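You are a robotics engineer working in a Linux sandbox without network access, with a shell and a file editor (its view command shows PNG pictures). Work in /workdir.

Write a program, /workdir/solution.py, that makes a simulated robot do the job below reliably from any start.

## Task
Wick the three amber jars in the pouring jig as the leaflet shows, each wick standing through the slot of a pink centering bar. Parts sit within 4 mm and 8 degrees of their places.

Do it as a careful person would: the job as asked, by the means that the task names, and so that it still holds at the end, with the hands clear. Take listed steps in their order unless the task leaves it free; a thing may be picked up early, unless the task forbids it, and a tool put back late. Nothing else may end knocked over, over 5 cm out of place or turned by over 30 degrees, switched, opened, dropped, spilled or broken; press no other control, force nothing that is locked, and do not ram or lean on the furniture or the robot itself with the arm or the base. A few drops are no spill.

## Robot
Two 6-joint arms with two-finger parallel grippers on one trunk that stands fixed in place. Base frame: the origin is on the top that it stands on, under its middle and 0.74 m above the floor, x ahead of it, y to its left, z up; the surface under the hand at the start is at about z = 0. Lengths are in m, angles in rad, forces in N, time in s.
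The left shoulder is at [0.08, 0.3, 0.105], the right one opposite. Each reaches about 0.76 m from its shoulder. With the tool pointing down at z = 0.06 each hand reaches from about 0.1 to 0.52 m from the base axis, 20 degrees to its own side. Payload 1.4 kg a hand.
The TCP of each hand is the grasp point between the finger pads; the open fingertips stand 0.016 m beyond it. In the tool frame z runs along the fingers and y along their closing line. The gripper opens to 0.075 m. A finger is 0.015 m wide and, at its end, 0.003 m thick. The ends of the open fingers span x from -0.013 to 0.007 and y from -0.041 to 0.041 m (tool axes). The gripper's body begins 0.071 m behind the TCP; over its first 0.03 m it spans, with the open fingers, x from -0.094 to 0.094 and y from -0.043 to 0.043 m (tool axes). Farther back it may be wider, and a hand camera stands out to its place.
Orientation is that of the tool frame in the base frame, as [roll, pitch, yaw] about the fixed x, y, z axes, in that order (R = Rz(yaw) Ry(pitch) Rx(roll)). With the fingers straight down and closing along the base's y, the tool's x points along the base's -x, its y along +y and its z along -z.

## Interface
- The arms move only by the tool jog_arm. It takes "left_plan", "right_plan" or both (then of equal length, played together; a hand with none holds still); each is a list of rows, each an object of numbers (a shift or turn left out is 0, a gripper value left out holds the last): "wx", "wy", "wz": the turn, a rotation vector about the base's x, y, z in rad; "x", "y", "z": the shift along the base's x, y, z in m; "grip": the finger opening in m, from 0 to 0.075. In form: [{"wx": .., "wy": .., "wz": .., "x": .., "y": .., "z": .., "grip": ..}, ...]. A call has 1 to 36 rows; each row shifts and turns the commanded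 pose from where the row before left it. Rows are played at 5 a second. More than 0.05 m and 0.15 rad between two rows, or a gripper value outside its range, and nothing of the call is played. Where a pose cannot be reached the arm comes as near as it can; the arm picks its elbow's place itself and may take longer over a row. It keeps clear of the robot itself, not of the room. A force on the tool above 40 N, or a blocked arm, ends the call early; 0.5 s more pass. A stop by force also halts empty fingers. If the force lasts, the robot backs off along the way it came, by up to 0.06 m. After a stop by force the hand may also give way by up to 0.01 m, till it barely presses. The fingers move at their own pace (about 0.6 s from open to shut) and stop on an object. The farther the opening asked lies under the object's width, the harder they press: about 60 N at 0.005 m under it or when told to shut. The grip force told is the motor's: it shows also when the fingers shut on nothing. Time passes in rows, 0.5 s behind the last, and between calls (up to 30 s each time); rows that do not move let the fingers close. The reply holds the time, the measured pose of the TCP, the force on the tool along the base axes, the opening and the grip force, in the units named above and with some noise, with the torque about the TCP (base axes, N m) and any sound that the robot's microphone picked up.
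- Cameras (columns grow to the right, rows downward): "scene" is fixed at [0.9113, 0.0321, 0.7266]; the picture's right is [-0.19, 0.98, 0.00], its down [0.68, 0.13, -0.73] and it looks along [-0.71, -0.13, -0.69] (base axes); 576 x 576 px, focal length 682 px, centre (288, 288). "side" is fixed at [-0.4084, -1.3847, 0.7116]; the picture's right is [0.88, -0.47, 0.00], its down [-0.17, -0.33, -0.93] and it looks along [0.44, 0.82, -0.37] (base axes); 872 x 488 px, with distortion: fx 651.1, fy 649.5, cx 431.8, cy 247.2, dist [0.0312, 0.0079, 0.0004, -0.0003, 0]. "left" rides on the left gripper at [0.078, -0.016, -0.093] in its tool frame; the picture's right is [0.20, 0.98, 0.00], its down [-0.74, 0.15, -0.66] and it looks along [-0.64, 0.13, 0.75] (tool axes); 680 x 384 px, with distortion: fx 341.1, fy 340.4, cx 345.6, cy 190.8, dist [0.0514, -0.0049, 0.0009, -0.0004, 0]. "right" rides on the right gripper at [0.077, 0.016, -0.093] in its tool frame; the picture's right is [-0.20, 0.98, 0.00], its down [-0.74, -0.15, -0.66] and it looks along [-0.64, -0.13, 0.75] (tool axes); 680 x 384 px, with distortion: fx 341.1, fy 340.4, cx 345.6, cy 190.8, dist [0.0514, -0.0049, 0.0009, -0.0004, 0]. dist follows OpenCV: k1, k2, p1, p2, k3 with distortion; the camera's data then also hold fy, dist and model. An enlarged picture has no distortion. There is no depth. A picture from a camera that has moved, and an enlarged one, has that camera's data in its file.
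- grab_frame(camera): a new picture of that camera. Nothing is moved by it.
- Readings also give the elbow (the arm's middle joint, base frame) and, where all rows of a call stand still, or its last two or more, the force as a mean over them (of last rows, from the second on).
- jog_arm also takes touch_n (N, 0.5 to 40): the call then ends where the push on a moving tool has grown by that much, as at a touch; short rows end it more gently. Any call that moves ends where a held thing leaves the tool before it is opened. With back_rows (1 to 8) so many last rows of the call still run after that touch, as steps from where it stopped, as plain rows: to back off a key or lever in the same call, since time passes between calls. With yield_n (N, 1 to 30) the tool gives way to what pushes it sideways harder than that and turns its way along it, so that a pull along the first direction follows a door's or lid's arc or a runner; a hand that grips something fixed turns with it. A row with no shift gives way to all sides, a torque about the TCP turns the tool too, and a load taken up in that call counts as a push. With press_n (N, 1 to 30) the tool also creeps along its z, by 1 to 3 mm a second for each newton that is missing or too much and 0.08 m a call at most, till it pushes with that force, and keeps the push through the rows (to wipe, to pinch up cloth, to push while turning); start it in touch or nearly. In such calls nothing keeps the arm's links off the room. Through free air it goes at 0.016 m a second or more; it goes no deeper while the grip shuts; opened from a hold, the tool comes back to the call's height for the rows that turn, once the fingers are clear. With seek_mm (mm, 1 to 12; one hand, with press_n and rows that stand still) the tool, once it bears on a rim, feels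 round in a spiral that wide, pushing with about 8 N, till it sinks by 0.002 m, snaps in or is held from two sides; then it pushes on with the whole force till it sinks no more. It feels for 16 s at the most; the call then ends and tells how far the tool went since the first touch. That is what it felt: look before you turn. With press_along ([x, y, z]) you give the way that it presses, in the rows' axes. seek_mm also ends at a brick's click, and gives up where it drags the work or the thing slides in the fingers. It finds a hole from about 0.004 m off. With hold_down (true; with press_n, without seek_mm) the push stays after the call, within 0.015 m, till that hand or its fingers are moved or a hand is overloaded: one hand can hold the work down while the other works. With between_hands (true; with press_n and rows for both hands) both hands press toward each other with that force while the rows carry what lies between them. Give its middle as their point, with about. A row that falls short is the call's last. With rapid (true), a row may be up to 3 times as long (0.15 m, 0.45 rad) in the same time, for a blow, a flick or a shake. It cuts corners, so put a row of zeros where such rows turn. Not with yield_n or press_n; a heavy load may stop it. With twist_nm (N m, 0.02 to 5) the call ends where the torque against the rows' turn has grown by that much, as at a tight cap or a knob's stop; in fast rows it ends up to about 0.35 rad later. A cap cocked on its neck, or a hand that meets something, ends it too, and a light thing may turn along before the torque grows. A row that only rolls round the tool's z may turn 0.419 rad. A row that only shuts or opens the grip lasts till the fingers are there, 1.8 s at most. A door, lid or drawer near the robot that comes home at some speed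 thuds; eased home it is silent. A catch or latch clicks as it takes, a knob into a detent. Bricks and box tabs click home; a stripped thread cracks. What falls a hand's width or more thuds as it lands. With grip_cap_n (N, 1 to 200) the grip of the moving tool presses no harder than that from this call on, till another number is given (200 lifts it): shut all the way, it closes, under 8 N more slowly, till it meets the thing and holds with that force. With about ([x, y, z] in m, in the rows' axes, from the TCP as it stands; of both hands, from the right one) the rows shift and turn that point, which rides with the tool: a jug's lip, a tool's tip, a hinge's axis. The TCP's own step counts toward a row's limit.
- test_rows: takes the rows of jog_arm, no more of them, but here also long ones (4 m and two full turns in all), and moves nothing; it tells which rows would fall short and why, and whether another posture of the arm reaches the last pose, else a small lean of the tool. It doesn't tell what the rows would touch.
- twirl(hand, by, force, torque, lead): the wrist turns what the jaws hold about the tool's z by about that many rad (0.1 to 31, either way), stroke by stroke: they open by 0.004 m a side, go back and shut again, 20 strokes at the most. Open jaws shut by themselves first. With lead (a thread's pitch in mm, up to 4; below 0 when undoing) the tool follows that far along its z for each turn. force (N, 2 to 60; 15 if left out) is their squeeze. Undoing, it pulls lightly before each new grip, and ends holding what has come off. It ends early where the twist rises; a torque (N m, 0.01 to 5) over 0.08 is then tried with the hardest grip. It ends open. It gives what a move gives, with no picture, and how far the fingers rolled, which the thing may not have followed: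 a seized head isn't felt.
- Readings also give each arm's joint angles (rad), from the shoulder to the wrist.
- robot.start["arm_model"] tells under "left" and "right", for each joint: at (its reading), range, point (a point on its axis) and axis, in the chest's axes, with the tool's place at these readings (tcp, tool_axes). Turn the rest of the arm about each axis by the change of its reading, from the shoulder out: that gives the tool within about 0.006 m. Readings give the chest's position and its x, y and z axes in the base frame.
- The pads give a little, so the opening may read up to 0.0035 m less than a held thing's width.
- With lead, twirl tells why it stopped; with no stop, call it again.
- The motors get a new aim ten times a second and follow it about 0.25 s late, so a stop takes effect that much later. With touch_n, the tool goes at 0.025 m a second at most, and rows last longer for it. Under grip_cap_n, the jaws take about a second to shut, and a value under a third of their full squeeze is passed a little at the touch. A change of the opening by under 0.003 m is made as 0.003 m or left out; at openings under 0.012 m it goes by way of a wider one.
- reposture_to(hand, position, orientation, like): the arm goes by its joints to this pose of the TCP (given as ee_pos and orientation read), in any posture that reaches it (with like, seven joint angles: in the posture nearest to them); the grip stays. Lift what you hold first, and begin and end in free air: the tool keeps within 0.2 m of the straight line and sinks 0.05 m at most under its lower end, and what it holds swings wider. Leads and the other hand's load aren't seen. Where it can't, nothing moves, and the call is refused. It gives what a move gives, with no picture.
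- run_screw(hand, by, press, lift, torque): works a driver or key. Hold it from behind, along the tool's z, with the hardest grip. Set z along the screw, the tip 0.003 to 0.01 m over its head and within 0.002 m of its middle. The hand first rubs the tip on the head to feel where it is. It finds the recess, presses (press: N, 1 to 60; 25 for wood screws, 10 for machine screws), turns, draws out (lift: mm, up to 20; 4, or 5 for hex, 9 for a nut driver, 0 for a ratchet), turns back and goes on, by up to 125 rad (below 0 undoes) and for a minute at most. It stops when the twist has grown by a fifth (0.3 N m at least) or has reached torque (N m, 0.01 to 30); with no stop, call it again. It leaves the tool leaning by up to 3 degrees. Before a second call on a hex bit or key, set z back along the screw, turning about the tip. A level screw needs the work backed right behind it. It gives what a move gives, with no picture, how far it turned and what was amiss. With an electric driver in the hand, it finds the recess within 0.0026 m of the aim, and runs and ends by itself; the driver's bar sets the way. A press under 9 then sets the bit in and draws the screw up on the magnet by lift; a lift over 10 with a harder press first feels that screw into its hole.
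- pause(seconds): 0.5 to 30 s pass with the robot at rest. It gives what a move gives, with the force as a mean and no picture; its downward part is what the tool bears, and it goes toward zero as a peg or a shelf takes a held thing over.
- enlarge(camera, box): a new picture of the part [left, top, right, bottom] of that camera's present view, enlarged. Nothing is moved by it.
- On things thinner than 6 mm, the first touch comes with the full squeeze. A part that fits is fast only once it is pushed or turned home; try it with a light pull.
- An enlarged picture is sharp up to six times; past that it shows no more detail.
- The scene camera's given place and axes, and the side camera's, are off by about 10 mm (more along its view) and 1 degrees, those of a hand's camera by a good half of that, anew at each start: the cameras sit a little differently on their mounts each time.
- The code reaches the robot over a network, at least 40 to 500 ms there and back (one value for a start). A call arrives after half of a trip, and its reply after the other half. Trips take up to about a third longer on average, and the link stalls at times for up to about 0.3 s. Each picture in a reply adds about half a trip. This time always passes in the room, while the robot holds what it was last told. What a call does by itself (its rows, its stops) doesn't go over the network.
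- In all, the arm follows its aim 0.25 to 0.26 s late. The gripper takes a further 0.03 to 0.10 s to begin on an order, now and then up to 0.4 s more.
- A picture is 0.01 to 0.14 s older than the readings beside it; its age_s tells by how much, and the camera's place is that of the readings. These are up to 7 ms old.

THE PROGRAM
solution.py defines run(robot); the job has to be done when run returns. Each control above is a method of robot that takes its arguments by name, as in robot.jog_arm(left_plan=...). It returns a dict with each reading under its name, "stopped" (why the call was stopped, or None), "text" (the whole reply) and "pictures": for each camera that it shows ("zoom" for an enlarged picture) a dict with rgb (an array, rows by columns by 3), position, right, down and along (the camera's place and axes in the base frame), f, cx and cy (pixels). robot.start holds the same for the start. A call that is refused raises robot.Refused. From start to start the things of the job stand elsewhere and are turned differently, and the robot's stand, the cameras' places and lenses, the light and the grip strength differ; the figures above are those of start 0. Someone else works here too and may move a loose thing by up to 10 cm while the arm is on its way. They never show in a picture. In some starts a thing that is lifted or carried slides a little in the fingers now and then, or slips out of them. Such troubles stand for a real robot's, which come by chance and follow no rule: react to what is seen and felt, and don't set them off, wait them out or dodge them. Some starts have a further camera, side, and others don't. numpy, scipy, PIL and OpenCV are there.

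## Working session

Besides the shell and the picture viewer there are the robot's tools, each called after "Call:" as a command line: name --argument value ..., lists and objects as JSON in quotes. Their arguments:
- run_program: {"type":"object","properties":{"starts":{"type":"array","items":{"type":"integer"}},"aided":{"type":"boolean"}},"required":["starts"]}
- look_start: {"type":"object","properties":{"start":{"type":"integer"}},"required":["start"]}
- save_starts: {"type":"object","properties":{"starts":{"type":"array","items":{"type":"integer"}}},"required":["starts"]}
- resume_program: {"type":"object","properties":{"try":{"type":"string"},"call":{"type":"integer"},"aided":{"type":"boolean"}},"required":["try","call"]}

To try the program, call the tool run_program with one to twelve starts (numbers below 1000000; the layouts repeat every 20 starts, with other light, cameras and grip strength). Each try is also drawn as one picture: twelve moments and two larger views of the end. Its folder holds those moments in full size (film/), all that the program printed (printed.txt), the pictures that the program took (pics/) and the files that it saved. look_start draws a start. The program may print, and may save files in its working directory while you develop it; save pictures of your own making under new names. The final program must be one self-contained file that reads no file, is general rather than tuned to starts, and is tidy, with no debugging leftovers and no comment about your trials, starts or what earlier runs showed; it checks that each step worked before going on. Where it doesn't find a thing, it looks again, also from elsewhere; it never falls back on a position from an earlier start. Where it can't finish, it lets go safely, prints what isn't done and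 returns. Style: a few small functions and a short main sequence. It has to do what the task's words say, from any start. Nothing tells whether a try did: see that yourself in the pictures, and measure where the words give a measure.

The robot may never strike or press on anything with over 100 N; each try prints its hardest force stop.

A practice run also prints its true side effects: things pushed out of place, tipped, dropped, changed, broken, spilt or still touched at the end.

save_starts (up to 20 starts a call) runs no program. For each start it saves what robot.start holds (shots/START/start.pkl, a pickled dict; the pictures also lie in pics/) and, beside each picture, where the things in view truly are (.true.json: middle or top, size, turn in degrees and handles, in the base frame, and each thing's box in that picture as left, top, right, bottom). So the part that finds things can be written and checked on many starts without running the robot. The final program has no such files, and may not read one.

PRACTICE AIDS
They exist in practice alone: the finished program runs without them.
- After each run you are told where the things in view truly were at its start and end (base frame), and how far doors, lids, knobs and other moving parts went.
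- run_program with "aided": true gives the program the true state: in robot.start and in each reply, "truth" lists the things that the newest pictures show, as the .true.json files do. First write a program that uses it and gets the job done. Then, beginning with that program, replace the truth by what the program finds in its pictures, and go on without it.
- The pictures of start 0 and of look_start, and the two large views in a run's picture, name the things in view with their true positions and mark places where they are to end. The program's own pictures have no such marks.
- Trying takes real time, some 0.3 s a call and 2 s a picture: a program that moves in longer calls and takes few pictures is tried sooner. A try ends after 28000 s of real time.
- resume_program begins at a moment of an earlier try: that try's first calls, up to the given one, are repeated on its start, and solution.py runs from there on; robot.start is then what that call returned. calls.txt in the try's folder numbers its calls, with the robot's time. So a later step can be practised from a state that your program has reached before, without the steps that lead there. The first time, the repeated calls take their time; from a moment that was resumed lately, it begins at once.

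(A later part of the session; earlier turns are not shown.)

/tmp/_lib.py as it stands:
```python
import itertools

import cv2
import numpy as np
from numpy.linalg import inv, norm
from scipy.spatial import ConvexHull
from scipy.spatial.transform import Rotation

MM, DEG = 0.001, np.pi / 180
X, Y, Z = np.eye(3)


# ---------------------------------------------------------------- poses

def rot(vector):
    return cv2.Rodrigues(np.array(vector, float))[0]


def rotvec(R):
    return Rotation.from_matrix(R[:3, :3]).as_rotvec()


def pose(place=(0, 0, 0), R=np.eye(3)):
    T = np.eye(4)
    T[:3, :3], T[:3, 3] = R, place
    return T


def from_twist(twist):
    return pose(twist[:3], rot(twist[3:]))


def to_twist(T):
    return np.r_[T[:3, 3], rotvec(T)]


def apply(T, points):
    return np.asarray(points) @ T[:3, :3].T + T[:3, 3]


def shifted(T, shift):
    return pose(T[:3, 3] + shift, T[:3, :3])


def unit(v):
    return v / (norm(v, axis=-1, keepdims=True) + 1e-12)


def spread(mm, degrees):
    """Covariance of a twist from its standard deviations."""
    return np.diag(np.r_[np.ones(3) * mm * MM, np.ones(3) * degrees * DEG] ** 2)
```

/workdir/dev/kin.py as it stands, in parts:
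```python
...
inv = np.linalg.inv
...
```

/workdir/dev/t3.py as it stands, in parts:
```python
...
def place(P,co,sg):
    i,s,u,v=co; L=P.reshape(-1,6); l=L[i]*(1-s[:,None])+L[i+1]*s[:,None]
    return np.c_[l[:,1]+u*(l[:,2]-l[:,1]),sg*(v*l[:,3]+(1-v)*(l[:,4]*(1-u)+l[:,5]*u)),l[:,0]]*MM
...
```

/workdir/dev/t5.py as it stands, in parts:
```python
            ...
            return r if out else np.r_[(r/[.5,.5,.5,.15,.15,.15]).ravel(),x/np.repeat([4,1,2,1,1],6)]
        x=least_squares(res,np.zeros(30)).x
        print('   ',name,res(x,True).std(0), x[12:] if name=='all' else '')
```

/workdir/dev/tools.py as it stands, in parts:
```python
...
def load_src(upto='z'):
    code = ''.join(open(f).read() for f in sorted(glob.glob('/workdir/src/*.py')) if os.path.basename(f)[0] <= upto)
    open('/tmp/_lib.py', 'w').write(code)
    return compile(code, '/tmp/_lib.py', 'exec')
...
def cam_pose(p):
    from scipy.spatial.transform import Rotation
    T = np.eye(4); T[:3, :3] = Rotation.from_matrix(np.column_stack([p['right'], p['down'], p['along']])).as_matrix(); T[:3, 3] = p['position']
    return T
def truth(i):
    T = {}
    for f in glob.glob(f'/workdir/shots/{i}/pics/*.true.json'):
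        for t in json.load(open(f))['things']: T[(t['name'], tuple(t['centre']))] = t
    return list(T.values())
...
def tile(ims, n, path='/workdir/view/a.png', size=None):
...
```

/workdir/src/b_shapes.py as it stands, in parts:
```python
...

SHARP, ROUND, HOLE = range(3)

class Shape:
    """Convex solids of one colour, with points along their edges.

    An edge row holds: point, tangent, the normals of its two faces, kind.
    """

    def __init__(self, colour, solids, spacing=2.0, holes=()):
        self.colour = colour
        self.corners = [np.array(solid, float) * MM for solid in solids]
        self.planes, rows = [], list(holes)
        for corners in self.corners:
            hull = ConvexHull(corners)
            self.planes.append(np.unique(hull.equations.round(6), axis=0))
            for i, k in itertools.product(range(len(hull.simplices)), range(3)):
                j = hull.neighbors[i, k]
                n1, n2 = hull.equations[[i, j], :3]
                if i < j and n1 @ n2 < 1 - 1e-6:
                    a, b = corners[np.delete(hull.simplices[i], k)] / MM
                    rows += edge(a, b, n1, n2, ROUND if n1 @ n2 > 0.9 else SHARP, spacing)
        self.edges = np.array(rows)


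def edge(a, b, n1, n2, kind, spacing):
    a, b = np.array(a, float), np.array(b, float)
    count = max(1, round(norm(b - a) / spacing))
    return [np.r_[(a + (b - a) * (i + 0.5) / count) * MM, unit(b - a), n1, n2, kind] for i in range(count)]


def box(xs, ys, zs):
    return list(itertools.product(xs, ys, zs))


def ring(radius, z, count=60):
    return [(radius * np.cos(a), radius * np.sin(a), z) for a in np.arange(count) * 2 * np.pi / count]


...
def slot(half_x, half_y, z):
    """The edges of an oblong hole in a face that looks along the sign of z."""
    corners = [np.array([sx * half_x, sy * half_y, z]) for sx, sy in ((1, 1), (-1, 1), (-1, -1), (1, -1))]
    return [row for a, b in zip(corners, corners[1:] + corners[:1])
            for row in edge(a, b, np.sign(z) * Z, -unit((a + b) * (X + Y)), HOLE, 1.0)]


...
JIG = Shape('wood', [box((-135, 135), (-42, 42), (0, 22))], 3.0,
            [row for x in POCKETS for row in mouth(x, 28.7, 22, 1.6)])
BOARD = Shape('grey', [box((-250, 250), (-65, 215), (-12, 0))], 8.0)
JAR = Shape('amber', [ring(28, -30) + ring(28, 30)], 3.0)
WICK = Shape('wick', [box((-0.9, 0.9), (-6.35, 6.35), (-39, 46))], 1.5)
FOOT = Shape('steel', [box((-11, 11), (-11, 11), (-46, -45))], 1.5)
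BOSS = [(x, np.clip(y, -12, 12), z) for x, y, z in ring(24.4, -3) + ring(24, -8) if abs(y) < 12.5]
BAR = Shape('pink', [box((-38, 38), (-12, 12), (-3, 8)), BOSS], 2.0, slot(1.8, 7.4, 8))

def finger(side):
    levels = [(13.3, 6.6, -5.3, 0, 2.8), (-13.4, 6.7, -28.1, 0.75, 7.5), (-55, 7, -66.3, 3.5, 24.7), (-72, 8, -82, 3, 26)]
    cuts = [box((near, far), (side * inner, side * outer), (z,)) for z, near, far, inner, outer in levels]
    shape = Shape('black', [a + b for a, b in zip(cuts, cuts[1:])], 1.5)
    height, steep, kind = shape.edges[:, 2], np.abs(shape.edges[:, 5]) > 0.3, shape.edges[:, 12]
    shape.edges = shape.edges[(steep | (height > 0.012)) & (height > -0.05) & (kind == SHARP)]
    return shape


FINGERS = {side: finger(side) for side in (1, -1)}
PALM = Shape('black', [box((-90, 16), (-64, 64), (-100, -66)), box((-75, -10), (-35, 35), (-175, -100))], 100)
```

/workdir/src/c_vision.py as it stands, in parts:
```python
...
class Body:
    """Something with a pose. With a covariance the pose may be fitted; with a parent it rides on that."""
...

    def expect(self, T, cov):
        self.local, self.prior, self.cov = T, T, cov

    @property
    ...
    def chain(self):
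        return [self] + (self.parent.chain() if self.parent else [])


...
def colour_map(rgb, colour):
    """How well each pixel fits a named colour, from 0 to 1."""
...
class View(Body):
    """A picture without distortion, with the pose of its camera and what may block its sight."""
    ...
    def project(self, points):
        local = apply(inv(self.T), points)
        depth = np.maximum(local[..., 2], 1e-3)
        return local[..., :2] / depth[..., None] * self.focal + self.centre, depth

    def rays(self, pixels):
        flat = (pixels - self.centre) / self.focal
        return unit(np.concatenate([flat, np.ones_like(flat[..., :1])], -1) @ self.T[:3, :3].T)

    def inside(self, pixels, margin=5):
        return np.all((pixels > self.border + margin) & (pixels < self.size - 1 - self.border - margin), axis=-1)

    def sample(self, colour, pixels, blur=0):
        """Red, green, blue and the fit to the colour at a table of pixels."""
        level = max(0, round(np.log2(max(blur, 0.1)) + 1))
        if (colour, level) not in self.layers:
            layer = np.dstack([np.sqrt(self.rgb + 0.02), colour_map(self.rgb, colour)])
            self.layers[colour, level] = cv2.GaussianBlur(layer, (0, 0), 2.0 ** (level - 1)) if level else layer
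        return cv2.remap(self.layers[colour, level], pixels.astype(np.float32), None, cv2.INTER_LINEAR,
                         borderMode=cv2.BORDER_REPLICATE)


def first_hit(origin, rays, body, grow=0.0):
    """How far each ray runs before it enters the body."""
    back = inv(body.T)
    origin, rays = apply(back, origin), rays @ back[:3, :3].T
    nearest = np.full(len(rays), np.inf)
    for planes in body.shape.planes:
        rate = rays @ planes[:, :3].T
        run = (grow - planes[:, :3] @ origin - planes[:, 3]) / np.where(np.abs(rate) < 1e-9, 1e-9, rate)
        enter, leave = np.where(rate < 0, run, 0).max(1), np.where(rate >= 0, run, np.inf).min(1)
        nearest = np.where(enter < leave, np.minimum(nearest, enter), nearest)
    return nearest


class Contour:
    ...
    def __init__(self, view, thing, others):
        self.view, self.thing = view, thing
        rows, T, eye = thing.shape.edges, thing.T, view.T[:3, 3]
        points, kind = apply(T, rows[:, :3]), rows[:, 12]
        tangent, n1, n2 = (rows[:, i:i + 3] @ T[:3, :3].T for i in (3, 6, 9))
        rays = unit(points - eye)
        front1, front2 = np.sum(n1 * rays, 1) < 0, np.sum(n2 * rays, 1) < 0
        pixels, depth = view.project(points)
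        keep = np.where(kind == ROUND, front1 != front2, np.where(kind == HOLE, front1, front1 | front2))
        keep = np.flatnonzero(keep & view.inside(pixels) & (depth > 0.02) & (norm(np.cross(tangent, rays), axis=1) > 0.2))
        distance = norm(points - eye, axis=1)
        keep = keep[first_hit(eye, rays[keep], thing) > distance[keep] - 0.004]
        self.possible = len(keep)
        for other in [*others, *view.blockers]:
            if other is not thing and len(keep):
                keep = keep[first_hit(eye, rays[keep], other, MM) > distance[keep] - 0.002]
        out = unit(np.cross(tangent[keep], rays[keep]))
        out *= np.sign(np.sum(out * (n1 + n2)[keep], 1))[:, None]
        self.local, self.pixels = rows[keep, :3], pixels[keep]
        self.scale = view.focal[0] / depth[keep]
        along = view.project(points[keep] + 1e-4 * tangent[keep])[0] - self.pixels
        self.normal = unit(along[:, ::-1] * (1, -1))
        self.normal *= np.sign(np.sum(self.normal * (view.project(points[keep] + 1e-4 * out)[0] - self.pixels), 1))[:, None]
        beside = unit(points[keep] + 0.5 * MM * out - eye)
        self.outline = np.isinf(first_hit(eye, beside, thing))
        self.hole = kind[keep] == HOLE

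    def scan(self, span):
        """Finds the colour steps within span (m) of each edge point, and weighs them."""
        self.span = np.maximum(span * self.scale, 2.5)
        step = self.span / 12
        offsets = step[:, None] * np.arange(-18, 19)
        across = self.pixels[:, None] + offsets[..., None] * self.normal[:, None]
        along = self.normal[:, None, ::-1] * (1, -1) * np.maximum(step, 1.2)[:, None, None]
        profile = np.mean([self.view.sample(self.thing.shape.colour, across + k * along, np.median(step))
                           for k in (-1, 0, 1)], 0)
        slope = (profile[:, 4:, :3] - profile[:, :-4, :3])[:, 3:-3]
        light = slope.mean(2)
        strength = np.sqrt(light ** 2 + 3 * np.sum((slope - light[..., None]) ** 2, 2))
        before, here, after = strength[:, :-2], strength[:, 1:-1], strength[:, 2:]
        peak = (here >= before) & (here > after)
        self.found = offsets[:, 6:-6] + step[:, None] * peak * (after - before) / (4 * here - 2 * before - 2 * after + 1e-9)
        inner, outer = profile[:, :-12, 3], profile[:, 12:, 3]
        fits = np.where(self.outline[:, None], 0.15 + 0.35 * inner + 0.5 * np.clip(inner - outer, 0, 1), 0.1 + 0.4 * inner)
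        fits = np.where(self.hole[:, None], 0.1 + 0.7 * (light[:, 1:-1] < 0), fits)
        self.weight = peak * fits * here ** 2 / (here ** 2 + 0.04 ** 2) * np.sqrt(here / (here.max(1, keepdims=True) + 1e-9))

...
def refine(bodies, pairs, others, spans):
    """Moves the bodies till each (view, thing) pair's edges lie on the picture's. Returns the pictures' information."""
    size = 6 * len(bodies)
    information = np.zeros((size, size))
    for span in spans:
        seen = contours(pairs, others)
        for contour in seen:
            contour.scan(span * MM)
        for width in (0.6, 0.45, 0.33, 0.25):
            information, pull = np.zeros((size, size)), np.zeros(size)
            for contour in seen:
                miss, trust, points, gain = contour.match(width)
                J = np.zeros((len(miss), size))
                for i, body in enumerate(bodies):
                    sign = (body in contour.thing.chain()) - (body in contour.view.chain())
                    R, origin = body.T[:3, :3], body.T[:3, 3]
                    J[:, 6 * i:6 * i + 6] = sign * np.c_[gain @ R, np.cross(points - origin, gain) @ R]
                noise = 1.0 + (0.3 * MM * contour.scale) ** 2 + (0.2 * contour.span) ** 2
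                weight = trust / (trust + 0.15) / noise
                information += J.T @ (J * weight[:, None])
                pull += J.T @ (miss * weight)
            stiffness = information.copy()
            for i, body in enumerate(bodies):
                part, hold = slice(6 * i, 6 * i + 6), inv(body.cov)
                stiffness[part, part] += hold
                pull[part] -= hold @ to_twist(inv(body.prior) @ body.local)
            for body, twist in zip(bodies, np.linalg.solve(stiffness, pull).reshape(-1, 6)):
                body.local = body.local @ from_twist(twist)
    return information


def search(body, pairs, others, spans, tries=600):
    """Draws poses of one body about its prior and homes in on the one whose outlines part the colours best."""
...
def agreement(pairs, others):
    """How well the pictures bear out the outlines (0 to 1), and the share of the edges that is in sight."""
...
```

```bash
cd /workdir
python3 - <<'EOF'
s=open('src/b_shapes.py').read()
s=s.replace("""        self.edges = np.array(rows)
""","""        self.edges = np.array(rows)
        self.cloud = np.unique(np.vstack([*self.corners, self.edges[::len(rows) // 120 + 1, :3]]), axis=0)
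        self.middle = (self.cloud.min(0) + self.cloud.max(0)) / 2
        self.radius = norm(self.cloud - self.middle, axis=1).max()

    def distance(self, points):
        \"\"\"A lower bound of each point's distance from the shape; below 0 inside it.\"\"\"
        return np.min([(points @ planes[:, :3].T + planes[:, 3]).max(-1) for planes in self.planes], 0)
""")
s=s.replace("(-72, 8, -82, 3, 26)]","(-78, 8, -86, 3, 26)]")
i=s.index("PALM = ")
s=s[:i]+'''PALM = Shape('black', [box((-94, 10), (-46, 46), (-102, -71)), box((-76, -10), (-33, 33), (-200, -102)),
                       box((-120, -76), (-33, 33), (-200, -135))], 10)
CAMERA = Shape('black', [box((-15, 15), (-15, 15), (-27, 2))], 6)


'''
open('src/b_shapes.py','w').write(s)
EOF
cat > src/d_chain.py <<'EOF'
# ---------------------------------------------------------------- kinematics

JOINTS = [0, 1, 3, 4, 5, 6]
UNMODELLED = spread(0.4, 0.1)
ERROR_SIZES = np.r_[[2.5 * DEG] * 6, 0.02, 0.015, 0.008, [1 * DEG] * 3, [0.7 * MM] * 3, [0.2 * DEG] * 3, [0.7 * DEG] * 6]


def tool_down(heading, pitch=0.0):
    """Fingers down, the camera looking along the heading, the tips swung ahead by the pitch."""
    return rot(heading * Z) @ rot(-pitch * Y) @ np.diag([-1.0, 1, -1])


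class Chain:
    """An arm's kinematics, with errors (joint zeros, base, tool, sag) that are learnt from its camera."""

    def __init__(self, start, side):
        model, chest = start['arm_model'][side], np.array(start['chest position'])
        self.at, self.limits = np.array(model['at'])[JOINTS], np.array(model['range'])[JOINTS]
        self.points, self.axes = np.array(model['point'])[JOINTS] + chest, unit(np.array(model['axis'])[JOINTS])
        self.tool = pose(model['tcp'] + chest, Rotation.from_matrix(np.array(model['tool_axes']).T).as_matrix())
        self.errors, self.cov = np.zeros(24), np.diag(ERROR_SIZES ** 2)

    def frames(self, q, base=np.eye(4)):
        """Tool poses, joint points and joint axes for rows of joint angles."""
        T, points, axes = np.tile(base, (len(q), 1, 1)), [], []
        for angle, point, axis in zip((q - self.at).T, self.points, self.axes):
            points.append(T[:, :3, :3] @ point + T[:, :3, 3])
            axes.append(T[:, :3, :3] @ axis)
            step = np.tile(np.eye(4), (len(q), 1, 1))
            step[:, :3, :3] = Rotation.from_rotvec(np.outer(angle, axis)).as_matrix()
            step[:, :3, 3] = point - step[:, :3, :3] @ point
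            T = T @ step
        return T @ self.tool, np.stack(points, 1), np.stack(axes, 1)

    def true_frames(self, q, errors=None):
        zeros, base, tool, sag = (self.errors if errors is None else errors).reshape(4, 6)
        T, points, axes = self.frames(q + zeros)
        lever = (T @ [-0.03, 0, -0.12, 1])[:, None, :3] - points
        load = np.sum(np.cross(lever, -12 * Z) * axes, -1)
        foot = pose(self.points[0])
        T, points, axes = self.frames(q + zeros + sag * load, foot @ from_twist(base) @ inv(foot))
        return T @ from_twist(tool), points, axes

    def solve(self, poses, frames=None, near=None):
        """Joint angles for tool poses, and how far they stay from their limits (below 0: out of reach)."""
        poses, frames = np.reshape(poses, (-1, 4, 4)), frames or self.true_frames
        wrist = (poses @ [-0.04, 0, -0.17, 1])[:, :2] - self.points[0, :2]
        bearing = np.arctan2(wrist[:, 1], wrist[:, 0])
        roll = (np.arctan2(-poses[:, 0, 1], poses[:, 1, 1]) - bearing + np.pi) % (2 * np.pi) - np.pi
        q = np.tile(self.at if near is None else near, (len(poses), 1))
        if near is None:
            q[:, 0], q[:, 5] = bearing * self.axes[0, 2], roll * np.sign(self.axes[5, 2])
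        for _ in range(25):
            T, points, axes = frames(q)
            turn = Rotation.from_matrix(poses[:, :3, :3] @ T[:, :3, :3].transpose(0, 2, 1)).as_rotvec()
            miss = np.c_[poses[:, :3, 3] - T[:, :3, 3], 0.3 * turn]
            if np.abs(miss).max() < 1e-5:
                break
            J = np.concatenate([np.cross(axes, T[:, None, :3, 3] - points), 0.3 * axes], -1)
            step = np.linalg.solve(J @ J.transpose(0, 2, 1) + 1e-5 * np.eye(6), J @ miss[..., None])[..., 0]
            q = q + step * 0.5 / np.maximum(np.abs(step).max(1, keepdims=True), 0.5)
        margin = np.minimum(q - self.limits[:, 0], self.limits[:, 1] - q).min(1)
        return q, np.where(np.abs(miss).max(1) < 2e-4, margin, -1)

    def predict(self, q):
        """The true tool pose, its covariance, and its slopes by the errors."""
        T = self.true_frames(q[None])[0][0]
        slopes = np.transpose([to_twist(inv(T) @ self.true_frames(q[None], self.errors + step)[0][0]) / 1e-4
                               for step in 1e-4 * np.eye(24)])
        return T, slopes @ self.cov @ slopes.T + UNMODELLED, slopes

    def learn(self, q, seen, information):
        """Kalman step from a tool pose that was fitted to a picture with predict()'s prior."""
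        T, cov, slopes = self.predict(q)
        gain = self.cov @ slopes.T @ inv(cov)
        change = gain @ to_twist(inv(T) @ seen)
        self.cov = self.cov - gain @ (cov - inv(inv(cov) + information)) @ gain.T
        self.cov += np.diag((0.002 * ERROR_SIZES) ** 2) + np.diag((0.03 * change) ** 2)
        self.errors = self.errors + change


EOF
cd dev; cat > t7.py <<'EOF'
from tools import *
exec(load_src('d'))
import time
O=pickle.load(open('cal.pkl','rb'))
for run in ('004_start2','004_start9'):
  for h in ('left','right'):
    S=[o for o in O if o['run']==run and o['h']==h]; c=Chain(S[0]['start'],h); E=[];M=[]
    for o in S:
        q=c.solve(o['M'],c.frames,o['q'])[0][0]
        T,cov,_=c.predict(q); e=to_twist(inv(T)@o['T']); E.append([norm(e[:3])*1000,norm(e[3:])/DEG]); M.append(e@inv(cov+inv(o['I']+np.eye(6)))@e)
        post=np.linalg.solve(o['I']+inv(cov),o['I']@e)
        c.learn(q,T@from_twist(post),o['I'])
    E=np.array(E); print(E[:8,0],E[8:,0].mean().round(2),E[8:,1].mean().round(2),'maha',np.mean(M).round(1),np.max(M).round(1))
t=time.time(); P=[pose([0.3,y,0.1],tool_down(a,0.3)) for y in np.linspace(-0.4,0.1,20) for a in np.linspace(-3,3,25)]
q,m=c.solve(P); print(time.time()-t,(m>0).mean(),(m==-1).mean())
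print(c.axes)
EOF
python3 t7.py
```

```text
[12.27  2.54  1.4   1.31  0.58  1.01  0.42  1.56] 0.91 0.2 maha 4.8 19.2
[14.92  5.51  1.77  1.07  1.34  0.86  0.75  0.67] 0.82 0.18 maha 4.6 10.7
[25.62  4.38  3.64  2.66  0.82  2.01  0.42  0.91] 0.79 0.2 maha 6.3 20.8
[6.49 4.11 0.62 1.52 0.67 0.81 2.11 1.12] 0.73 0.19 maha 4.5 9.2
0.08254837989807129 0.624 0.02
[[ 0.    0.    1.  ]
 [-0.    1.    0.  ]
 [-0.    1.    0.  ]
 [-0.    1.    0.  ]
 [-1.   -0.   -0.  ]
 [ 0.    0.01 -1.  ]]
```

```bash
cd /workdir; python3 - <<'EOF'
s=open('src/b_shapes.py').read()
s=s.replace("SHARP, ROUND, HOLE = range(3)","SHARP, ROUND, HOLE, PLAIN = range(4)")
s=s.replace("""    An edge row holds: point, tangent, the normals of its two faces, kind.
""","""    An edge row holds: point, tangent, the normals of its two faces, kind.
    The last `plain` solids have no colour to go by.
""")
s=s.replace("spacing=2.0, holes=()):","spacing=2.0, holes=(), plain=0):")
s=s.replace("        for corners in self.corners:\n","        for index, corners in enumerate(self.corners):\n")
s=s.replace("""                    rows += edge(a, b, n1, n2, ROUND if n1 @ n2 > 0.9 else SHARP, spacing)""",
"""                    kind = PLAIN if index >= len(solids) - plain else ROUND if n1 @ n2 > 0.9 else SHARP
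                    rows += edge(a, b, n1, n2, kind, spacing)""")
s=s.replace("""WICK = Shape('wick', [box((-0.9, 0.9), (-6.35, 6.35), (-39, 46))], 1.5)
FOOT = Shape('steel', [box((-11, 11), (-11, 11), (-46, -45))], 1.5)
""","""WICK = Shape('wick', [box((-0.9, 0.9), (-6.35, 6.35), (-39, 46)), box((-11, 11), (-11, 11), (-46, -45))], 1.5, plain=1)
""")
s=s.replace("slot(1.8, 7.4, 8))","slot(1.8, 7.4, 8) + slot(3.7, 9.4, -8))")
s=s.replace("CAMERA = Shape('black', [box((-15, 15), (-15, 15), (-27, 2))], 6)\n","""CAMERA = Shape('black', [box((-15, 15), (-15, 15), (-27, 2))], 6)
LINK = Shape('white', [box((-35, 35), (-40, 40), (-35, 290))], 15)
SHOULDER = Shape('black', [ring(42, 0, 12) + ring(42, 135, 12)], 15)
TRUNK = Shape('black', [ring(55, 0, 12) + ring(55, 90, 12), box((-25, 25), (-25, 25), (90, 700))], 20)
LEAFLET = Shape('white', [box((-260, 260), (238, 450), (-12,)) + box((-260, 260), (365, 390), (255,))], 20)
""")
open('src/b_shapes.py','w').write(s)

s=open('src/c_vision.py').read()
s=s.replace("""        self.outline = np.isinf(first_hit(eye, beside, thing))
        self.hole = kind[keep] == HOLE
""","""        self.hole, self.plain = kind[keep] == HOLE, kind[keep] == PLAIN
        self.outline = np.isinf(first_hit(eye, beside, thing)) & ~self.plain
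""")
s=s.replace("""        self.weight = peak * fits""","""        fits[self.plain] = 0.4
        self.weight = peak * fits""")
s=s.replace("""    \"\"\"Moves the bodies till each (view, thing) pair's edges lie on the picture's. Returns the pictures' information.\"\"\"
    size = 6 * len(bodies)
    information = np.zeros((size, size))
""","""    \"\"\"Moves the bodies till the edges of each (view, thing) pair lie on those in the picture.\"\"\"
    size = 6 * len(bodies)
""")
s=s.replace("information, pull = ","stiffness, pull = ").replace("information += J.T","stiffness += J.T").replace("            stiffness = information.copy()\n","")
s=s.replace("""    return information
""","""    for i, body in enumerate(bodies):
        body.doubt = inv(stiffness)[6 * i:6 * i + 6, 6 * i:6 * i + 6]
""")
s=s.replace("""    def expect(self, T, cov):
        self.local, self.prior, self.cov = T, T, cov
""","""    def expect(self, T, cov):
        self.local, self.prior, self.cov, self.doubt = T, T, cov, cov
""")
s=s.replace('''def first_hit(origin, rays, body, grow=0.0):
    """How far each ray runs before it enters the body."""
    back = inv(body.T)
    origin, rays = apply(back, origin), rays @ back[:3, :3].T
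    nearest = np.full(len(rays), np.inf)
    for planes in body.shape.planes:
        rate = rays @ planes[:, :3].T
''','''def first_hit(origin, rays, body, grow=0.0):
    """How far each ray runs before it enters the body."""
    back = inv(body.T)
    origin, rays = apply(back, origin), rays @ back[:3, :3].T
    nearest = np.full(len(rays), np.inf)
    offset = body.shape.middle - origin
    close = np.flatnonzero(offset @ offset - np.maximum(rays @ offset, 0) ** 2 < (body.shape.radius + 2 * grow) ** 2)
    for planes in body.shape.planes if len(close) else []:
        rate = rays[close] @ planes[:, :3].T
''')
s=s.replace("nearest = np.where(enter < leave, np.minimum(nearest, enter), nearest)","nearest[close] = np.minimum(nearest[close], np.where(enter < leave, enter, np.inf))")
s=s.replace('''    def sample(self, colour''','''    def sees(self, points, others=()):
        """Which points lie in the picture with nothing known before them."""
        pixels, depth = self.project(points)
        eye, seen = self.T[:3, 3], self.inside(pixels) & (depth > 0.02)
        for body in [*self.blockers, *others]:
            seen[seen] = first_hit(eye, unit(points[seen] - eye), body, MM) > norm(points[seen] - eye, axis=1) - 0.002
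        return seen

    def sample(self, colour''')
s=s.replace("""        for other in [*others, *view.blockers]:
            if other is not thing and len(keep):
                keep = keep[first_hit(eye, rays[keep], other, MM) > distance[keep] - 0.002]
""","""        keep = keep[view.sees(points[keep], others, thing)]
""")
s=s.replace("def sees(self, points, others=()):","def sees(self, points, others, but=None):").replace("""        for body in [*self.blockers, *others]:
            seen[seen] = first_hit(eye, unit(points[seen] - eye), body, MM) > norm(points[seen] - eye, axis=1) - 0.002
""","""        rays, distance = unit(points - eye), norm(points - eye, axis=1)
        for body in [*self.blockers, *others]:
            if body is not but:
                seen[seen] = first_hit(eye, rays[seen], body, MM) > distance[seen] - 0.002
""")
i=s.index("    def rays(self"); j=s.index("    def inside(")
s=s[:i]+s[j:]
open('src/c_vision.py','w').write(s)

s=open('src/d_chain.py').read()
s=s.replace("""UNMODELLED = spread(0.4, 0.1)
ERROR_SIZES = np.r_[[2.5 * DEG] * 6, 0.02, 0.015, 0.008, [1 * DEG] * 3, [0.7 * MM] * 3, [0.2 * DEG] * 3, [0.7 * DEG] * 6]
""","""ERROR_SIZES = np.r_[[2.5 * DEG] * 6,                          # joint zeros
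                    0.02, 0.015, 0.008, [1 * DEG] * 3,        # the arm's foot
                    [0.7 * DEG] * 6,                          # sag per N m
                    [0.7 * MM] * 3, [0.2 * DEG] * 3,          # the tool
                    [0.5 * MM] * 3, [0.12 * DEG] * 3]         # the rest, which holds near one posture only
""")
s=s.replace("np.zeros(24)","np.zeros(30)").replace("np.eye(24)","np.eye(30)")
s=s.replace("zeros, base, tool, sag = (self.errors if errors is None else errors).reshape(4, 6)","zeros, base, sag, tool, rest = (self.errors if errors is None else errors).reshape(5, 6)")
s=s.replace("T @ from_twist(tool), points","T @ from_twist(tool + rest), points").replace("+ UNMODELLED","+ spread(0.15, 0.04)")
s=s.replace("def learn(self, q, seen, information):","def learn(self, q, hand):").replace("to_twist(inv(T) @ seen)","to_twist(inv(T) @ hand.T)").replace("(cov - inv(inv(cov) + information))","(cov - hand.doubt)")
s=s.replace('''Kalman step from a tool pose that was fitted to a picture with predict()'s prior.''','''Kalman step from a hand that was fitted to pictures with predict() as its prior.''')
s=s.rstrip()+'''

    def forget(self, turned):
        """Lets the posture-bound errors fade as the joints turn."""
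        keep = np.r_[np.ones(24), np.full(6, np.exp(-turned / 0.6))]
        self.errors = self.errors * keep
        self.cov = self.cov * np.outer(keep, keep) + np.diag((1 - keep ** 2) * ERROR_SIZES ** 2)


'''
open('src/d_chain.py','w').write(s)
EOF
cat > src/e_arm.py <<'EOF'
# ---------------------------------------------------------------- arms

OPEN = 0.075
TIPS = np.array([0, 0, 0.013])


class Trouble(Exception):
    """A step did not work out."""


def camera_pose(picture):
    axes = np.column_stack([picture['right'], picture['down'], picture['along']])
    return pose(picture['position'], Rotation.from_matrix(axes).as_matrix())


def clearance(parts, obstacles, enough=0.03):
    """About the least distance between any of the parts and any obstacle or the table."""
    least = enough
    placed = [(other.shape, other.T) for other in obstacles]
    middles = np.array([apply(T, shape.middle) for shape, T in placed]).reshape(-1, 3)
    radii = np.array([shape.radius for shape, _ in placed])
    for part in parts:
        here = part.T
        least = min(least, apply(here, part.shape.cloud)[:, 2].min())
        for i in np.flatnonzero(norm(middles - apply(here, part.shape.middle), axis=1) - radii - part.shape.radius < least):
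            shape, T = placed[i]
            between = inv(T) @ here
            least = min(least, shape.distance(apply(between, part.shape.cloud)).min(),
                        part.shape.distance(apply(inv(between), shape.cloud)).min())
    return least


def rows_between(start, end, stride):
    shift, turn = end[:3, 3] - start[:3, 3], rotvec(end[:3, :3] @ start[:3, :3].T)
    count = int(max(norm(shift) / stride, norm(turn) / 0.12)) + 1
    return [dict(zip(('x', 'y', 'z', 'wx', 'wy', 'wz'), (np.r_[shift, turn] / count).tolist())) for _ in range(count)]


class Arm:
    """One arm, moved by true tool poses in the jig's world."""

    def __init__(self, cell, side, start):
        self.cell, self.side, self.sign = cell, side, 1 if side == 'left' else -1
        self.chain, self.q, self.load, self.station = Chain(start, side), None, None, None
        self.read(start)
        self.mount = inv(self.reading) @ camera_pose(start['pictures'][side])
        self.shoulder = Body(pose(self.chain.points[0] * (X + Y)), SHOULDER)

    def read(self, reply):
        value = lambda name: reply[f'{self.side}_{name}']
        self.reading = pose(value('ee_pos'), Rotation.from_euler('xyz', value('orientation')).as_matrix())
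        self.gap = value('finger_gap')
        q = self.chain.solve(self.reading, self.chain.frames, np.array(value('joint angles'))[JOINTS])[0][0]
        self.chain.forget(0 if self.q is None else norm(q - self.q))
        self.q = q
        self.renew()

    def renew(self):
        T, cov, _ = self.chain.predict(self.q)
        self.hand = Body(T, cov=cov)
        if self.load:
            self.load.parent = self.hand

    def learn(self):
        self.chain.learn(self.q, self.hand)
        self.renew()

    def parts(self, hand, gap):
        """Two fingers, palm and camera of the hand."""
        fingers = [Body(pose(side * gap / 2 * Y), shape, parent=hand) for side, shape in FINGERS.items()]
        return fingers + [Body(np.eye(4), PALM, parent=hand), Body(self.mount, CAMERA, parent=hand)]

    def links(self):
        _, (points,), (axes,) = self.chain.true_frames(self.q[None])
        lines = [(points[i], unit(points[i + 1] - points[i])) for i in (1, 2)]
        return [Body(pose(at, np.column_stack([np.cross(axes[1], way), axes[1], way])), LINK) for at, way in lines]

    def bearing(self, point):
        return np.arctan2(*(point - self.chain.points[0])[1::-1])

    def reachable(self, T):
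        """The pose, leaned outward no more than it takes to reach it."""
        axis = rot(self.bearing(T[:3, 3]) * Z) @ -Y
        poses = [pose(T[:3, 3], rot(axis * lean * DEG) @ T[:3, :3]) for lean in range(0, 60, 3)]
        margin = self.chain.solve(poses)[1]
        return poses[np.argmax(np.minimum(margin, 4 * DEG))]

    def aimed(self, point, heading, pitch, distance):
        """The tool pose whose camera sees the point just past the fingertips."""
        R, eye = tool_down(heading, pitch), self.mount[:3, 3]
        return pose(point - R @ (eye + distance * unit(1.6 * TIPS - eye)), R)

    def jog(self, rows, **options):
        """Plays rows; returns why they were stopped, if they were."""
        for first in range(0, len(rows), 36):
            reply = self.cell.robot.jog_arm(**{self.side + '_plan': rows[first:first + 36]}, **options)
            for arm in self.cell.arms:
                arm.read(reply)
            if self.load and self.gap < 0.5 * self.load.width:
                raise Trouble(f'the {self.load.kind.name} slipped out of the fingers')
            if reply['stopped']:
                return reply['stopped']

    def follow(self, path, stride=0.025, **options):
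        poses = [self.reading, *self.chain.frames(np.array(path))[0]]
        return self.jog([row for a, b in zip(poses, poses[1:]) for row in rows_between(a, b, stride)], **options)

    def step(self, T, stride=0.008, **options):
        """A short straight move."""
        q, margin = self.chain.solve(T, near=self.q)
        if margin[0] < -2 * DEG:
            raise Trouble(f'the {self.side} arm cannot reach its aim')
        return self.follow(q, stride, **options)

    def settle(self, T, within=0.6 * MM, tries=5):
        """Corrects what the soft joints fell short by."""
        for _ in range(tries):
            miss = to_twist(inv(T) @ self.hand.T)
            if norm(miss[:3]) < within and norm(miss[3:]) < 15 * within:
                break
            if self.step(T):
                raise Trouble(f'the {self.side} arm was stopped')

    def grip(self, gap):
        self.jog([{'grip': float(gap)}, {'x': 0.0}])

    def room(self, T, gap, obstacles, load=None):
        hand = Body(T)
        carried = [Body(load.local, load.shape, parent=hand)] if load else []
        return clearance(self.parts(hand, gap) + carried, obstacles)

    def route(self, goal, height):
        """Joint angles along a way up to the height, across, and down to the goal."""
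        legs = []
        for T in (self.hand.T, goal):
            rises = np.linspace(0, max(height - T[2, 3], 0), int(max(height - T[2, 3], 0) / 0.02) + 2)[1:]
            legs.append(self.chain.solve([self.reachable(shifted(T, rise * Z)) for rise in rises])[0])
        count = int(np.abs(legs[1][-1] - legs[0][-1]).max() / 0.07) + 2
        return np.vstack([legs[0][:-1], np.linspace(legs[0][-1], legs[1][-1], count), legs[1][-2::-1],
                          self.chain.solve(goal)[0]])

    def travel(self, goal, lowest=0.0):
        """Goes to the goal by the lowest way that keeps clear of everything known."""
        if self.chain.solve(goal)[1][0] < -2 * DEG:
            raise Trouble(f'the {self.side} arm cannot reach its aim')
        obstacles = self.cell.obstacles(self, self.load)
        room = lambda T: self.room(T, self.gap, obstacles, self.load)
        ends = [(T[:3, 3], room(T)) for T in (self.hand.T, goal)]
        best = None
        for height in np.arange(max(lowest, min(self.hand.T[2, 3], goal[2, 3])), 0.33, 0.025):
            path = self.route(goal, height)
            poses = self.chain.true_frames(path)[0]
            lack = max(min(0.018, *(gap + 0.3 * norm(T[:3, 3] - at) - MM for at, gap in ends)) - room(T) for T in poses)
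            if best is None or lack < best[0] - MM:
                best = lack, path
            if lack <= 0:
                break
        if best[0] > 0.012:
            raise Trouble(f'the {self.side} arm finds no free way')
        if self.follow(best[1]):
            raise Trouble(f'the {self.side} arm was stopped on its way')


EOF
cat > src/f_kinds.py <<'EOF'
# ---------------------------------------------------------------- the parts

class Kind:
    """One sort of part: how it looks, rests, is gripped and goes into its place. Lengths come in mm."""

    def __init__(self, name, shape, probes, rests, turns, seat, entry, within, grasps, others):
        self.name, self.shape, self.probes = name, shape, np.array(probes) * MM
        self.rests = [rot(np.array(turn) * DEG) for turn in rests]
        self.turns = [pose(R=rot(2 * np.pi * i / turns * Z)) for i in range(turns)]
        self.seat, self.entry, self.within = seat * MM, entry * MM, within * MM
        self.grasps, self.others = grasps, others

    def resting(self, R, x, y, ground):
        return pose((x, y, ground - (self.shape.cloud @ R[2]).min()), R)


class Grasp:
    """The tool's pose in a part's frame, from where the fingertips touch it (mm)."""

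    def __init__(self, touch, pitch, width, gap, cost, turn=(0, 0, 0)):
        R = rot(np.array(turn) * DEG) @ tool_down(0, pitch * DEG)
        self.T = pose(np.array(touch) * MM - R @ TIPS, R)
        self.width, self.gap, self.cost = width * MM, gap * MM, cost


JARS = Kind('jar', JAR, probes=[(0, 0, 0), (0, 0, -18), (0, 0, 18), (16, 0, 0), (-16, 0, 0), (0, 16, 0), (0, -16, 0)],
            rests=[(0, 0, 0), (0, 90, 0)], turns=24, seat=37, entry=23, within=2.5,
            grasps=[Grasp((0, 0, 4), pitch, 56, 75, abs(pitch - 10) / 30) for pitch in (0, 10, 20, 30, 45, 55, -45)],
            others=[])
WICKS = Kind('wick', WICK, probes=[(0, 0, z) for z in (-30, -12, 6, 24, 40)],
             rests=[(0, 0, 0), (0, 96, 0), (93, 0, 0)], turns=2, seat=58, entry=63, within=2.0,
             grasps=[Grasp((0, 0, 29), pitch, 1.8, 22, abs(pitch - 20) / 30, (0, 0, 90)) for pitch in (10, 15, 20, 25, 30, 35, 45, 55)],
             others=[Grasp((0, 0, 5), pitch, 12.7, 30, 0, (0, 0, 0)) for pitch in (45, 55, -45)])
BARS = Kind('bar', BAR, probes=[(x, y, 2) for x in (-30, -15, 15, 30) for y in (-5, 5)],
            rests=[(0, 0, 0), (90, 0, 0), (180, 0, 0)], turns=2, seat=70, entry=45, within=2.5,
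            grasps=[Grasp((0, 0, -1), pitch, 24, 40, abs(pitch - 10) / 30) for pitch in (-10, 0, 10, 15, 20, 25, 30)],
            others=[Grasp((0, 2, 0), pitch, 16, 32, 0, (-90, 0, 0)) for pitch in (-10, 0, 15)])
KINDS = JARS, WICKS, BARS


class Thing(Body):
    """A jar, wick or bar."""

    def __init__(self, kind, T):
        super().__init__(T, kind.shape)
        self.kind, self.width = kind, None
        self.loosen(T, 5)

    def loosen(self, T, mm):
        """Expects it to rest near this pose; a wick that stands is plumb."""
        if self.kind is WICKS and T[2, 2] > 0.995:
            T = pose(T[:3, 3], rot(np.arctan2(T[1, 0], T[0, 0]) * Z))
            self.expect(T, spread(np.array([mm, mm, 1]), np.array([0.7, 0.7, 4 * mm])))
        else:
            self.expect(T, spread(mm, 2 * mm))


EOF
cat > src/g_finding.py <<'EOF'
# ---------------------------------------------------------------- finding things

def votes(colour, points, views, others):
    """How well the points have the colour, over the views that see them, and in how many views they lie."""
    total, count = np.zeros(len(points)), np.zeros(len(points))
    for view in views:
        seen = np.flatnonzero(view.sees(points, others))
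        if len(seen):
            pixels, depth = view.project(points[seen])
            reach = max(1, round(0.004 * view.focal[0] / np.median(depth)))
            fit = cv2.dilate(colour_map(view.rgb, colour), np.ones((2 * reach + 1,) * 2))
            total[seen] += fit[tuple(pixels.round().astype(int).T[::-1])]
            count[seen] += 1
    return total / (count + 0.3)


def guesses(shape, probes, rests, ground, views, others, count):
    """The likeliest resting poses by colour alone: per spot, the best heading for each way of resting."""
    spots = np.array([(x, y, 0) for x in np.arange(0.08, 0.55, 0.006) for y in np.arange(-0.48, 0.48, 0.006)])
    spots[:, 2] = ground(spots)
    headings = [rot(angle * DEG * Z) for angle in range(0, 360, 15)]
    scores, poses = [], []
    for rest in rests:
        middles = spots - (shape.cloud @ rest[2]).min() * Z
        alive = np.flatnonzero(votes(shape.colour, middles + rest @ probes[0] * Z, views, others) > 0.25)
        table = np.zeros((len(spots), len(headings)))
        if len(alive):
            points = middles[alive, None, None] + np.array([probes @ (turn @ rest).T for turn in headings])
            table[alive] = votes(shape.colour, points.reshape(-1, 3), views, others).reshape(points.shape[:3]).mean(2)
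        scores.append(table.max(1))
        poses.append((middles, table.argmax(1), rest))
    scores, found = np.array(scores), []
    while len(found) < count and scores.max() > 0.35:
        near = norm(spots - spots[scores.max(0).argmax()], axis=1) < 0.022
        tops = [np.argmax(row * near) for row in scores]
        found.append([pose(middles[i], headings[best[i]] @ rest)
                      for row, i, (middles, best, rest) in zip(scores, tops, poses) if row[i] > 0.7 * scores.max()])
        scores[:, near] = 0
    return found


def best_views(thing, views, others, count=3):
    """The views that show most of the thing, largest."""
    points = apply(thing.T, thing.shape.cloud)
    worth = [view.sees(points, others, thing).mean() ** 2 / np.sqrt(view.project(points)[1].mean() / view.focal[0])
             for view in views]
    return [views[i] for i in np.argsort(worth)[::-1][:count] if worth[i] > 0.15 * max(worth) + 1]


def fit_loosely(thing, views, others):
    """Fits a thing that may be some millimetres off; returns how well it then agrees."""
    pairs = [(view, thing) for view in best_views(thing, views, others)]
    search(thing, pairs, others, [4, 3, 2, 1.5, 1])
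    thing.prior = thing.local
    refine([thing], pairs, others, [3, 2, 1.5])
    return agreement(pairs, others)[0]


def find(cell, kind, views):
    """Adds the things of a kind that the views show and that are not known yet."""
    missing = 3 - len(cell.all(kind))
    for poses in guesses(kind.shape, kind.probes, kind.rests, cell.ground, views, cell.solids(), missing + 3):
        if len(cell.all(kind)) == 3:
            break
        if kind is BARS:
            poses += [pose(T[:3, 3], rot(np.pi * Z) @ T[:3, :3]) for T in poses if abs(T[2, 2]) < 0.5]
        if kind is WICKS:
            poses += [pose(T[:3, 3], rot(angle * DEG * Z) @ T[:3, :3]) for T in poses if T[2, 2] > 0.5 for angle in (45, 90, 135)]
        tried = [Thing(kind, T) for T in poses]
        scores = [fit_loosely(thing, views, cell.solids()) for thing in tried]
        thing = tried[np.argmax(scores)]
        apart = all(norm(thing.T[:3, 3] - other.T[:3, 3]) > kind.shape.radius / 3 for other in cell.all(kind))
        if max(scores) > BELIEF and apart:
            cell.things.append(thing)


BELIEF = 0.3
EOF
cat > dev/t8.py <<'EOF'
from tools import *
exec(load_src('g'))
import time
class C:
    def __init__(s,Tj): s.jig=Body(Tj,JIG); s.board=Body(Tj,BOARD); s.things=[]
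    def all(s,k): return [t for t in s.things if t.kind is k]
    def solids(s): return [s.jig,s.board]+s.things
    def ground(s,p):
        above=p*(X+Y)+0.2*Z
        return np.max([np.where(b.shape.distance(apply(inv(b.T),p*(X+Y)+(z-0.001)*Z))<0,z,0) for b,z in ((s.board,0.012),(s.jig,0.034))],0)
NAME={'amber jar':JARS,'wooden wick':WICKS,'centering bar':BARS}
_f=fit_loosely
def fit_loosely(t,v,o):
    r=_f(t,v,o); t.score=r; LOG.append((t.kind.name,r,t.T[:3,3].round(3),round(np.degrees(np.arccos(t.T[2,2])))));return r
for i in map(int,sys.argv[1:]):
    LOG=[]
    s=pickle.load(open(f'../shots/{i}/start.pkl','rb')); p=s['pictures']['scene']; tr=truth(i)
    j=[t for t in tr if t['name']=='pouring jig'][0]['centre']
    c=C(pose([j[0],j[1],0.012],rot([0,0,-np.pi/2])))
    arms=[Arm(c,h,s) for h in('left','right')]
    bl=[b for a in arms for b in a.parts(a.hand,OPEN)+a.links()]+[Body(c.jig.T,LEAFLET)][:0]
    v=View(p,cam_pose(p),spread(10,1),blockers=bl)
    search(v,[(v,c.jig)],[],[15,10,6,4,3]); refine([v],[(v,c.jig),(v,c.board)],[c.jig],[8,4,2])
    t0=time.time()
    for k in KINDS: find(c,k,[v])
    o=''
    for t in tr:
        if t['name'] in NAME:
            m=sorted(c.all(NAME[t['name']]),key=lambda b:norm(b.T[:3,3]-t['centre']))
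            d=norm(m[0].T[:3,3]-t['centre'])*1000 if m else 999
            o+=' %s:'%t['name'].split()[1][0]+('%.0f/%.2f'%(d,m[0].score)+('(t%d/%d)'%(np.degrees(np.arccos(m[0].T[2,2])),t['tilt']) if abs(np.degrees(np.arccos(m[0].T[2,2]))-t['tilt'])>10 else '') if d<30 else 'MISS')
    fp=[(b.kind.name,round(b.score,2)) for b in c.things if min(norm(b.T[:3,3]-t['centre']) for t in tr if NAME.get(t['name']) is b.kind)>0.03]
    print(i,'%.0fs'%(time.time()-t0),' '.join(sorted(o.split())),fp or '')
EOF
cd dev; export OMP_NUM_THREADS=1; (python3 t8.py 0 1 2 3 4 5 6 7 8 9 > /tmp/o1 &  python3 t8.py 10 11 12 13 14 15 16 17 18 19 > /tmp/o2; wait); cat /tmp/o1 /tmp/o2
```

```text
0 5s b:1/0.54 b:8/0.44(t45/0) b:MISS j:MISS j:MISS j:MISS w:MISS w:MISS w:MISS [('wick', np.float64(0.63)), ('wick', np.float64(0.35))]
1 3s b:6/0.69 b:9/0.54(t48/90) b:MISS j:10/0.36 j:MISS j:MISS w:MISS w:MISS w:MISS [('jar', np.float64(0.46)), ('wick', np.float64(0.73)), ('wick', np.float64(0.49)), ('wick', np.float64(0.51))]
2 5s b:1/0.72 b:4/0.69 b:MISS j:6/0.51 j:MISS j:MISS w:MISS w:MISS w:MISS [('wick', np.float64(0.34))]
3 5s b:1/0.67 b:1/0.74 b:MISS j:2/0.35 j:MISS j:MISS w:MISS w:MISS w:MISS 
4 5s b:11/0.69 b:6/0.65 b:MISS j:13/0.32(t18/0) j:22/0.36(t22/0) j:MISS w:1/0.70 w:MISS w:MISS [('jar', np.float64(0.42)), ('wick', np.float64(0.55))]
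5 3s b:1/0.61 b:17/0.70(t12/0) b:MISS j:18/0.55 j:MISS j:MISS w:MISS w:MISS w:MISS [('wick', np.float64(0.49)), ('wick', np.float64(0.51)), ('wick', np.float64(0.4))]
6 3s b:15/0.59 b:5/0.67 b:MISS j:4/0.41 j:MISS j:MISS w:25/0.81(t96/0) w:MISS w:MISS [('jar', np.float64(0.38)), ('wick', np.float64(0.54)), ('wick', np.float64(0.55))]
7 4s b:9/0.51 b:MISS b:MISS j:9/0.35 j:MISS j:MISS w:MISS w:MISS w:MISS [('wick', np.float64(0.31)), ('wick', np.float64(0.63)), ('wick', np.float64(0.33)), ('bar', np.float64(0.32))]
8 4s b:5/0.59 b:MISS b:MISS j:14/0.35(t34/0) j:MISS j:MISS w:MISS w:MISS w:MISS [('wick', np.float64(0.34)), ('wick', np.float64(0.48)), ('wick', np.float64(0.85)), ('bar', np.float64(0.4)), ('bar', np.float64(0.43))]
9 5s b:7/0.52 b:MISS b:MISS j:MISS j:MISS j:MISS w:MISS w:MISS w:MISS [('wick', np.float64(0.32)), ('bar', np.float64(0.34))]
10 4s b:14/0.66 b:7/0.59 b:MISS j:9/0.63 j:MISS j:MISS w:MISS w:MISS w:MISS [('wick', np.float64(0.34)), ('wick', np.float64(0.35)), ('wick', np.float64(0.4))]
11 4s b:1/0.65 b:7/0.64 b:MISS j:7/0.36 j:MISS j:MISS w:MISS w:MISS w:MISS [('jar', np.float64(0.39)), ('wick', np.float64(0.31)), ('wick', np.float64(0.3)), ('wick', np.float64(0.38))]
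12 3s b:2/0.50 b:MISS b:MISS j:18/0.53 j:MISS j:MISS w:MISS w:MISS w:MISS [('jar', np.float64(0.39)), ('jar', np.float64(0.44)), ('wick', np.float64(0.38)), ('wick', np.float64(0.41)), ('wick', np.float64(0.35))]
13 4s b:10/0.37 b:MISS b:MISS j:5/0.35(t113/0) j:MISS j:MISS w:MISS w:MISS w:MISS [('jar', np.float64(0.39)), ('jar', np.float64(0.36)), ('wick', np.float64(0.32)), ('wick', np.float64(0.5)), ('wick', np.float64(0.46)), ('bar', np.float64(0.51))]
14 5s b:1/0.64 b:2/0.55 b:MISS j:MISS j:MISS j:MISS w:MISS w:MISS w:MISS [('wick', np.float64(0.77)), ('wick', np.float64(0.78))]
15 4s b:1/0.71 b:4/0.68 b:MISS j:1/0.41 j:MISS j:MISS w:MISS w:MISS w:MISS [('wick', np.float64(0.74)), ('wick', np.float64(0.4)), ('wick', np.float64(0.42))]
16 3s b:11/0.66 b:13/0.68 b:MISS j:11/0.64 j:MISS j:MISS w:MISS w:MISS w:MISS [('jar', np.float64(0.59)), ('wick', np.float64(0.39)), ('wick', np.float64(0.58)), ('wick', np.float64(0.41))]
17 4s b:3/0.67 b:8/0.47(t26/0) b:9/0.67 j:24/0.33(t29/0) j:MISS j:MISS w:MISS w:MISS w:MISS [('wick', np.float64(0.47)), ('wick', np.float64(0.39))]
18 5s b:10/0.65 b:9/0.62(t85/0) b:MISS j:MISS j:MISS j:MISS w:MISS w:MISS w:MISS 
19 4s b:7/0.73 b:8/0.61(t71/0) b:MISS j:11/0.31 j:MISS j:MISS w:MISS w:MISS w:MISS [('wick', np.float64(0.52)), ('wick', np.float64(0.38)), ('wick', np.float64(0.32))]
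```

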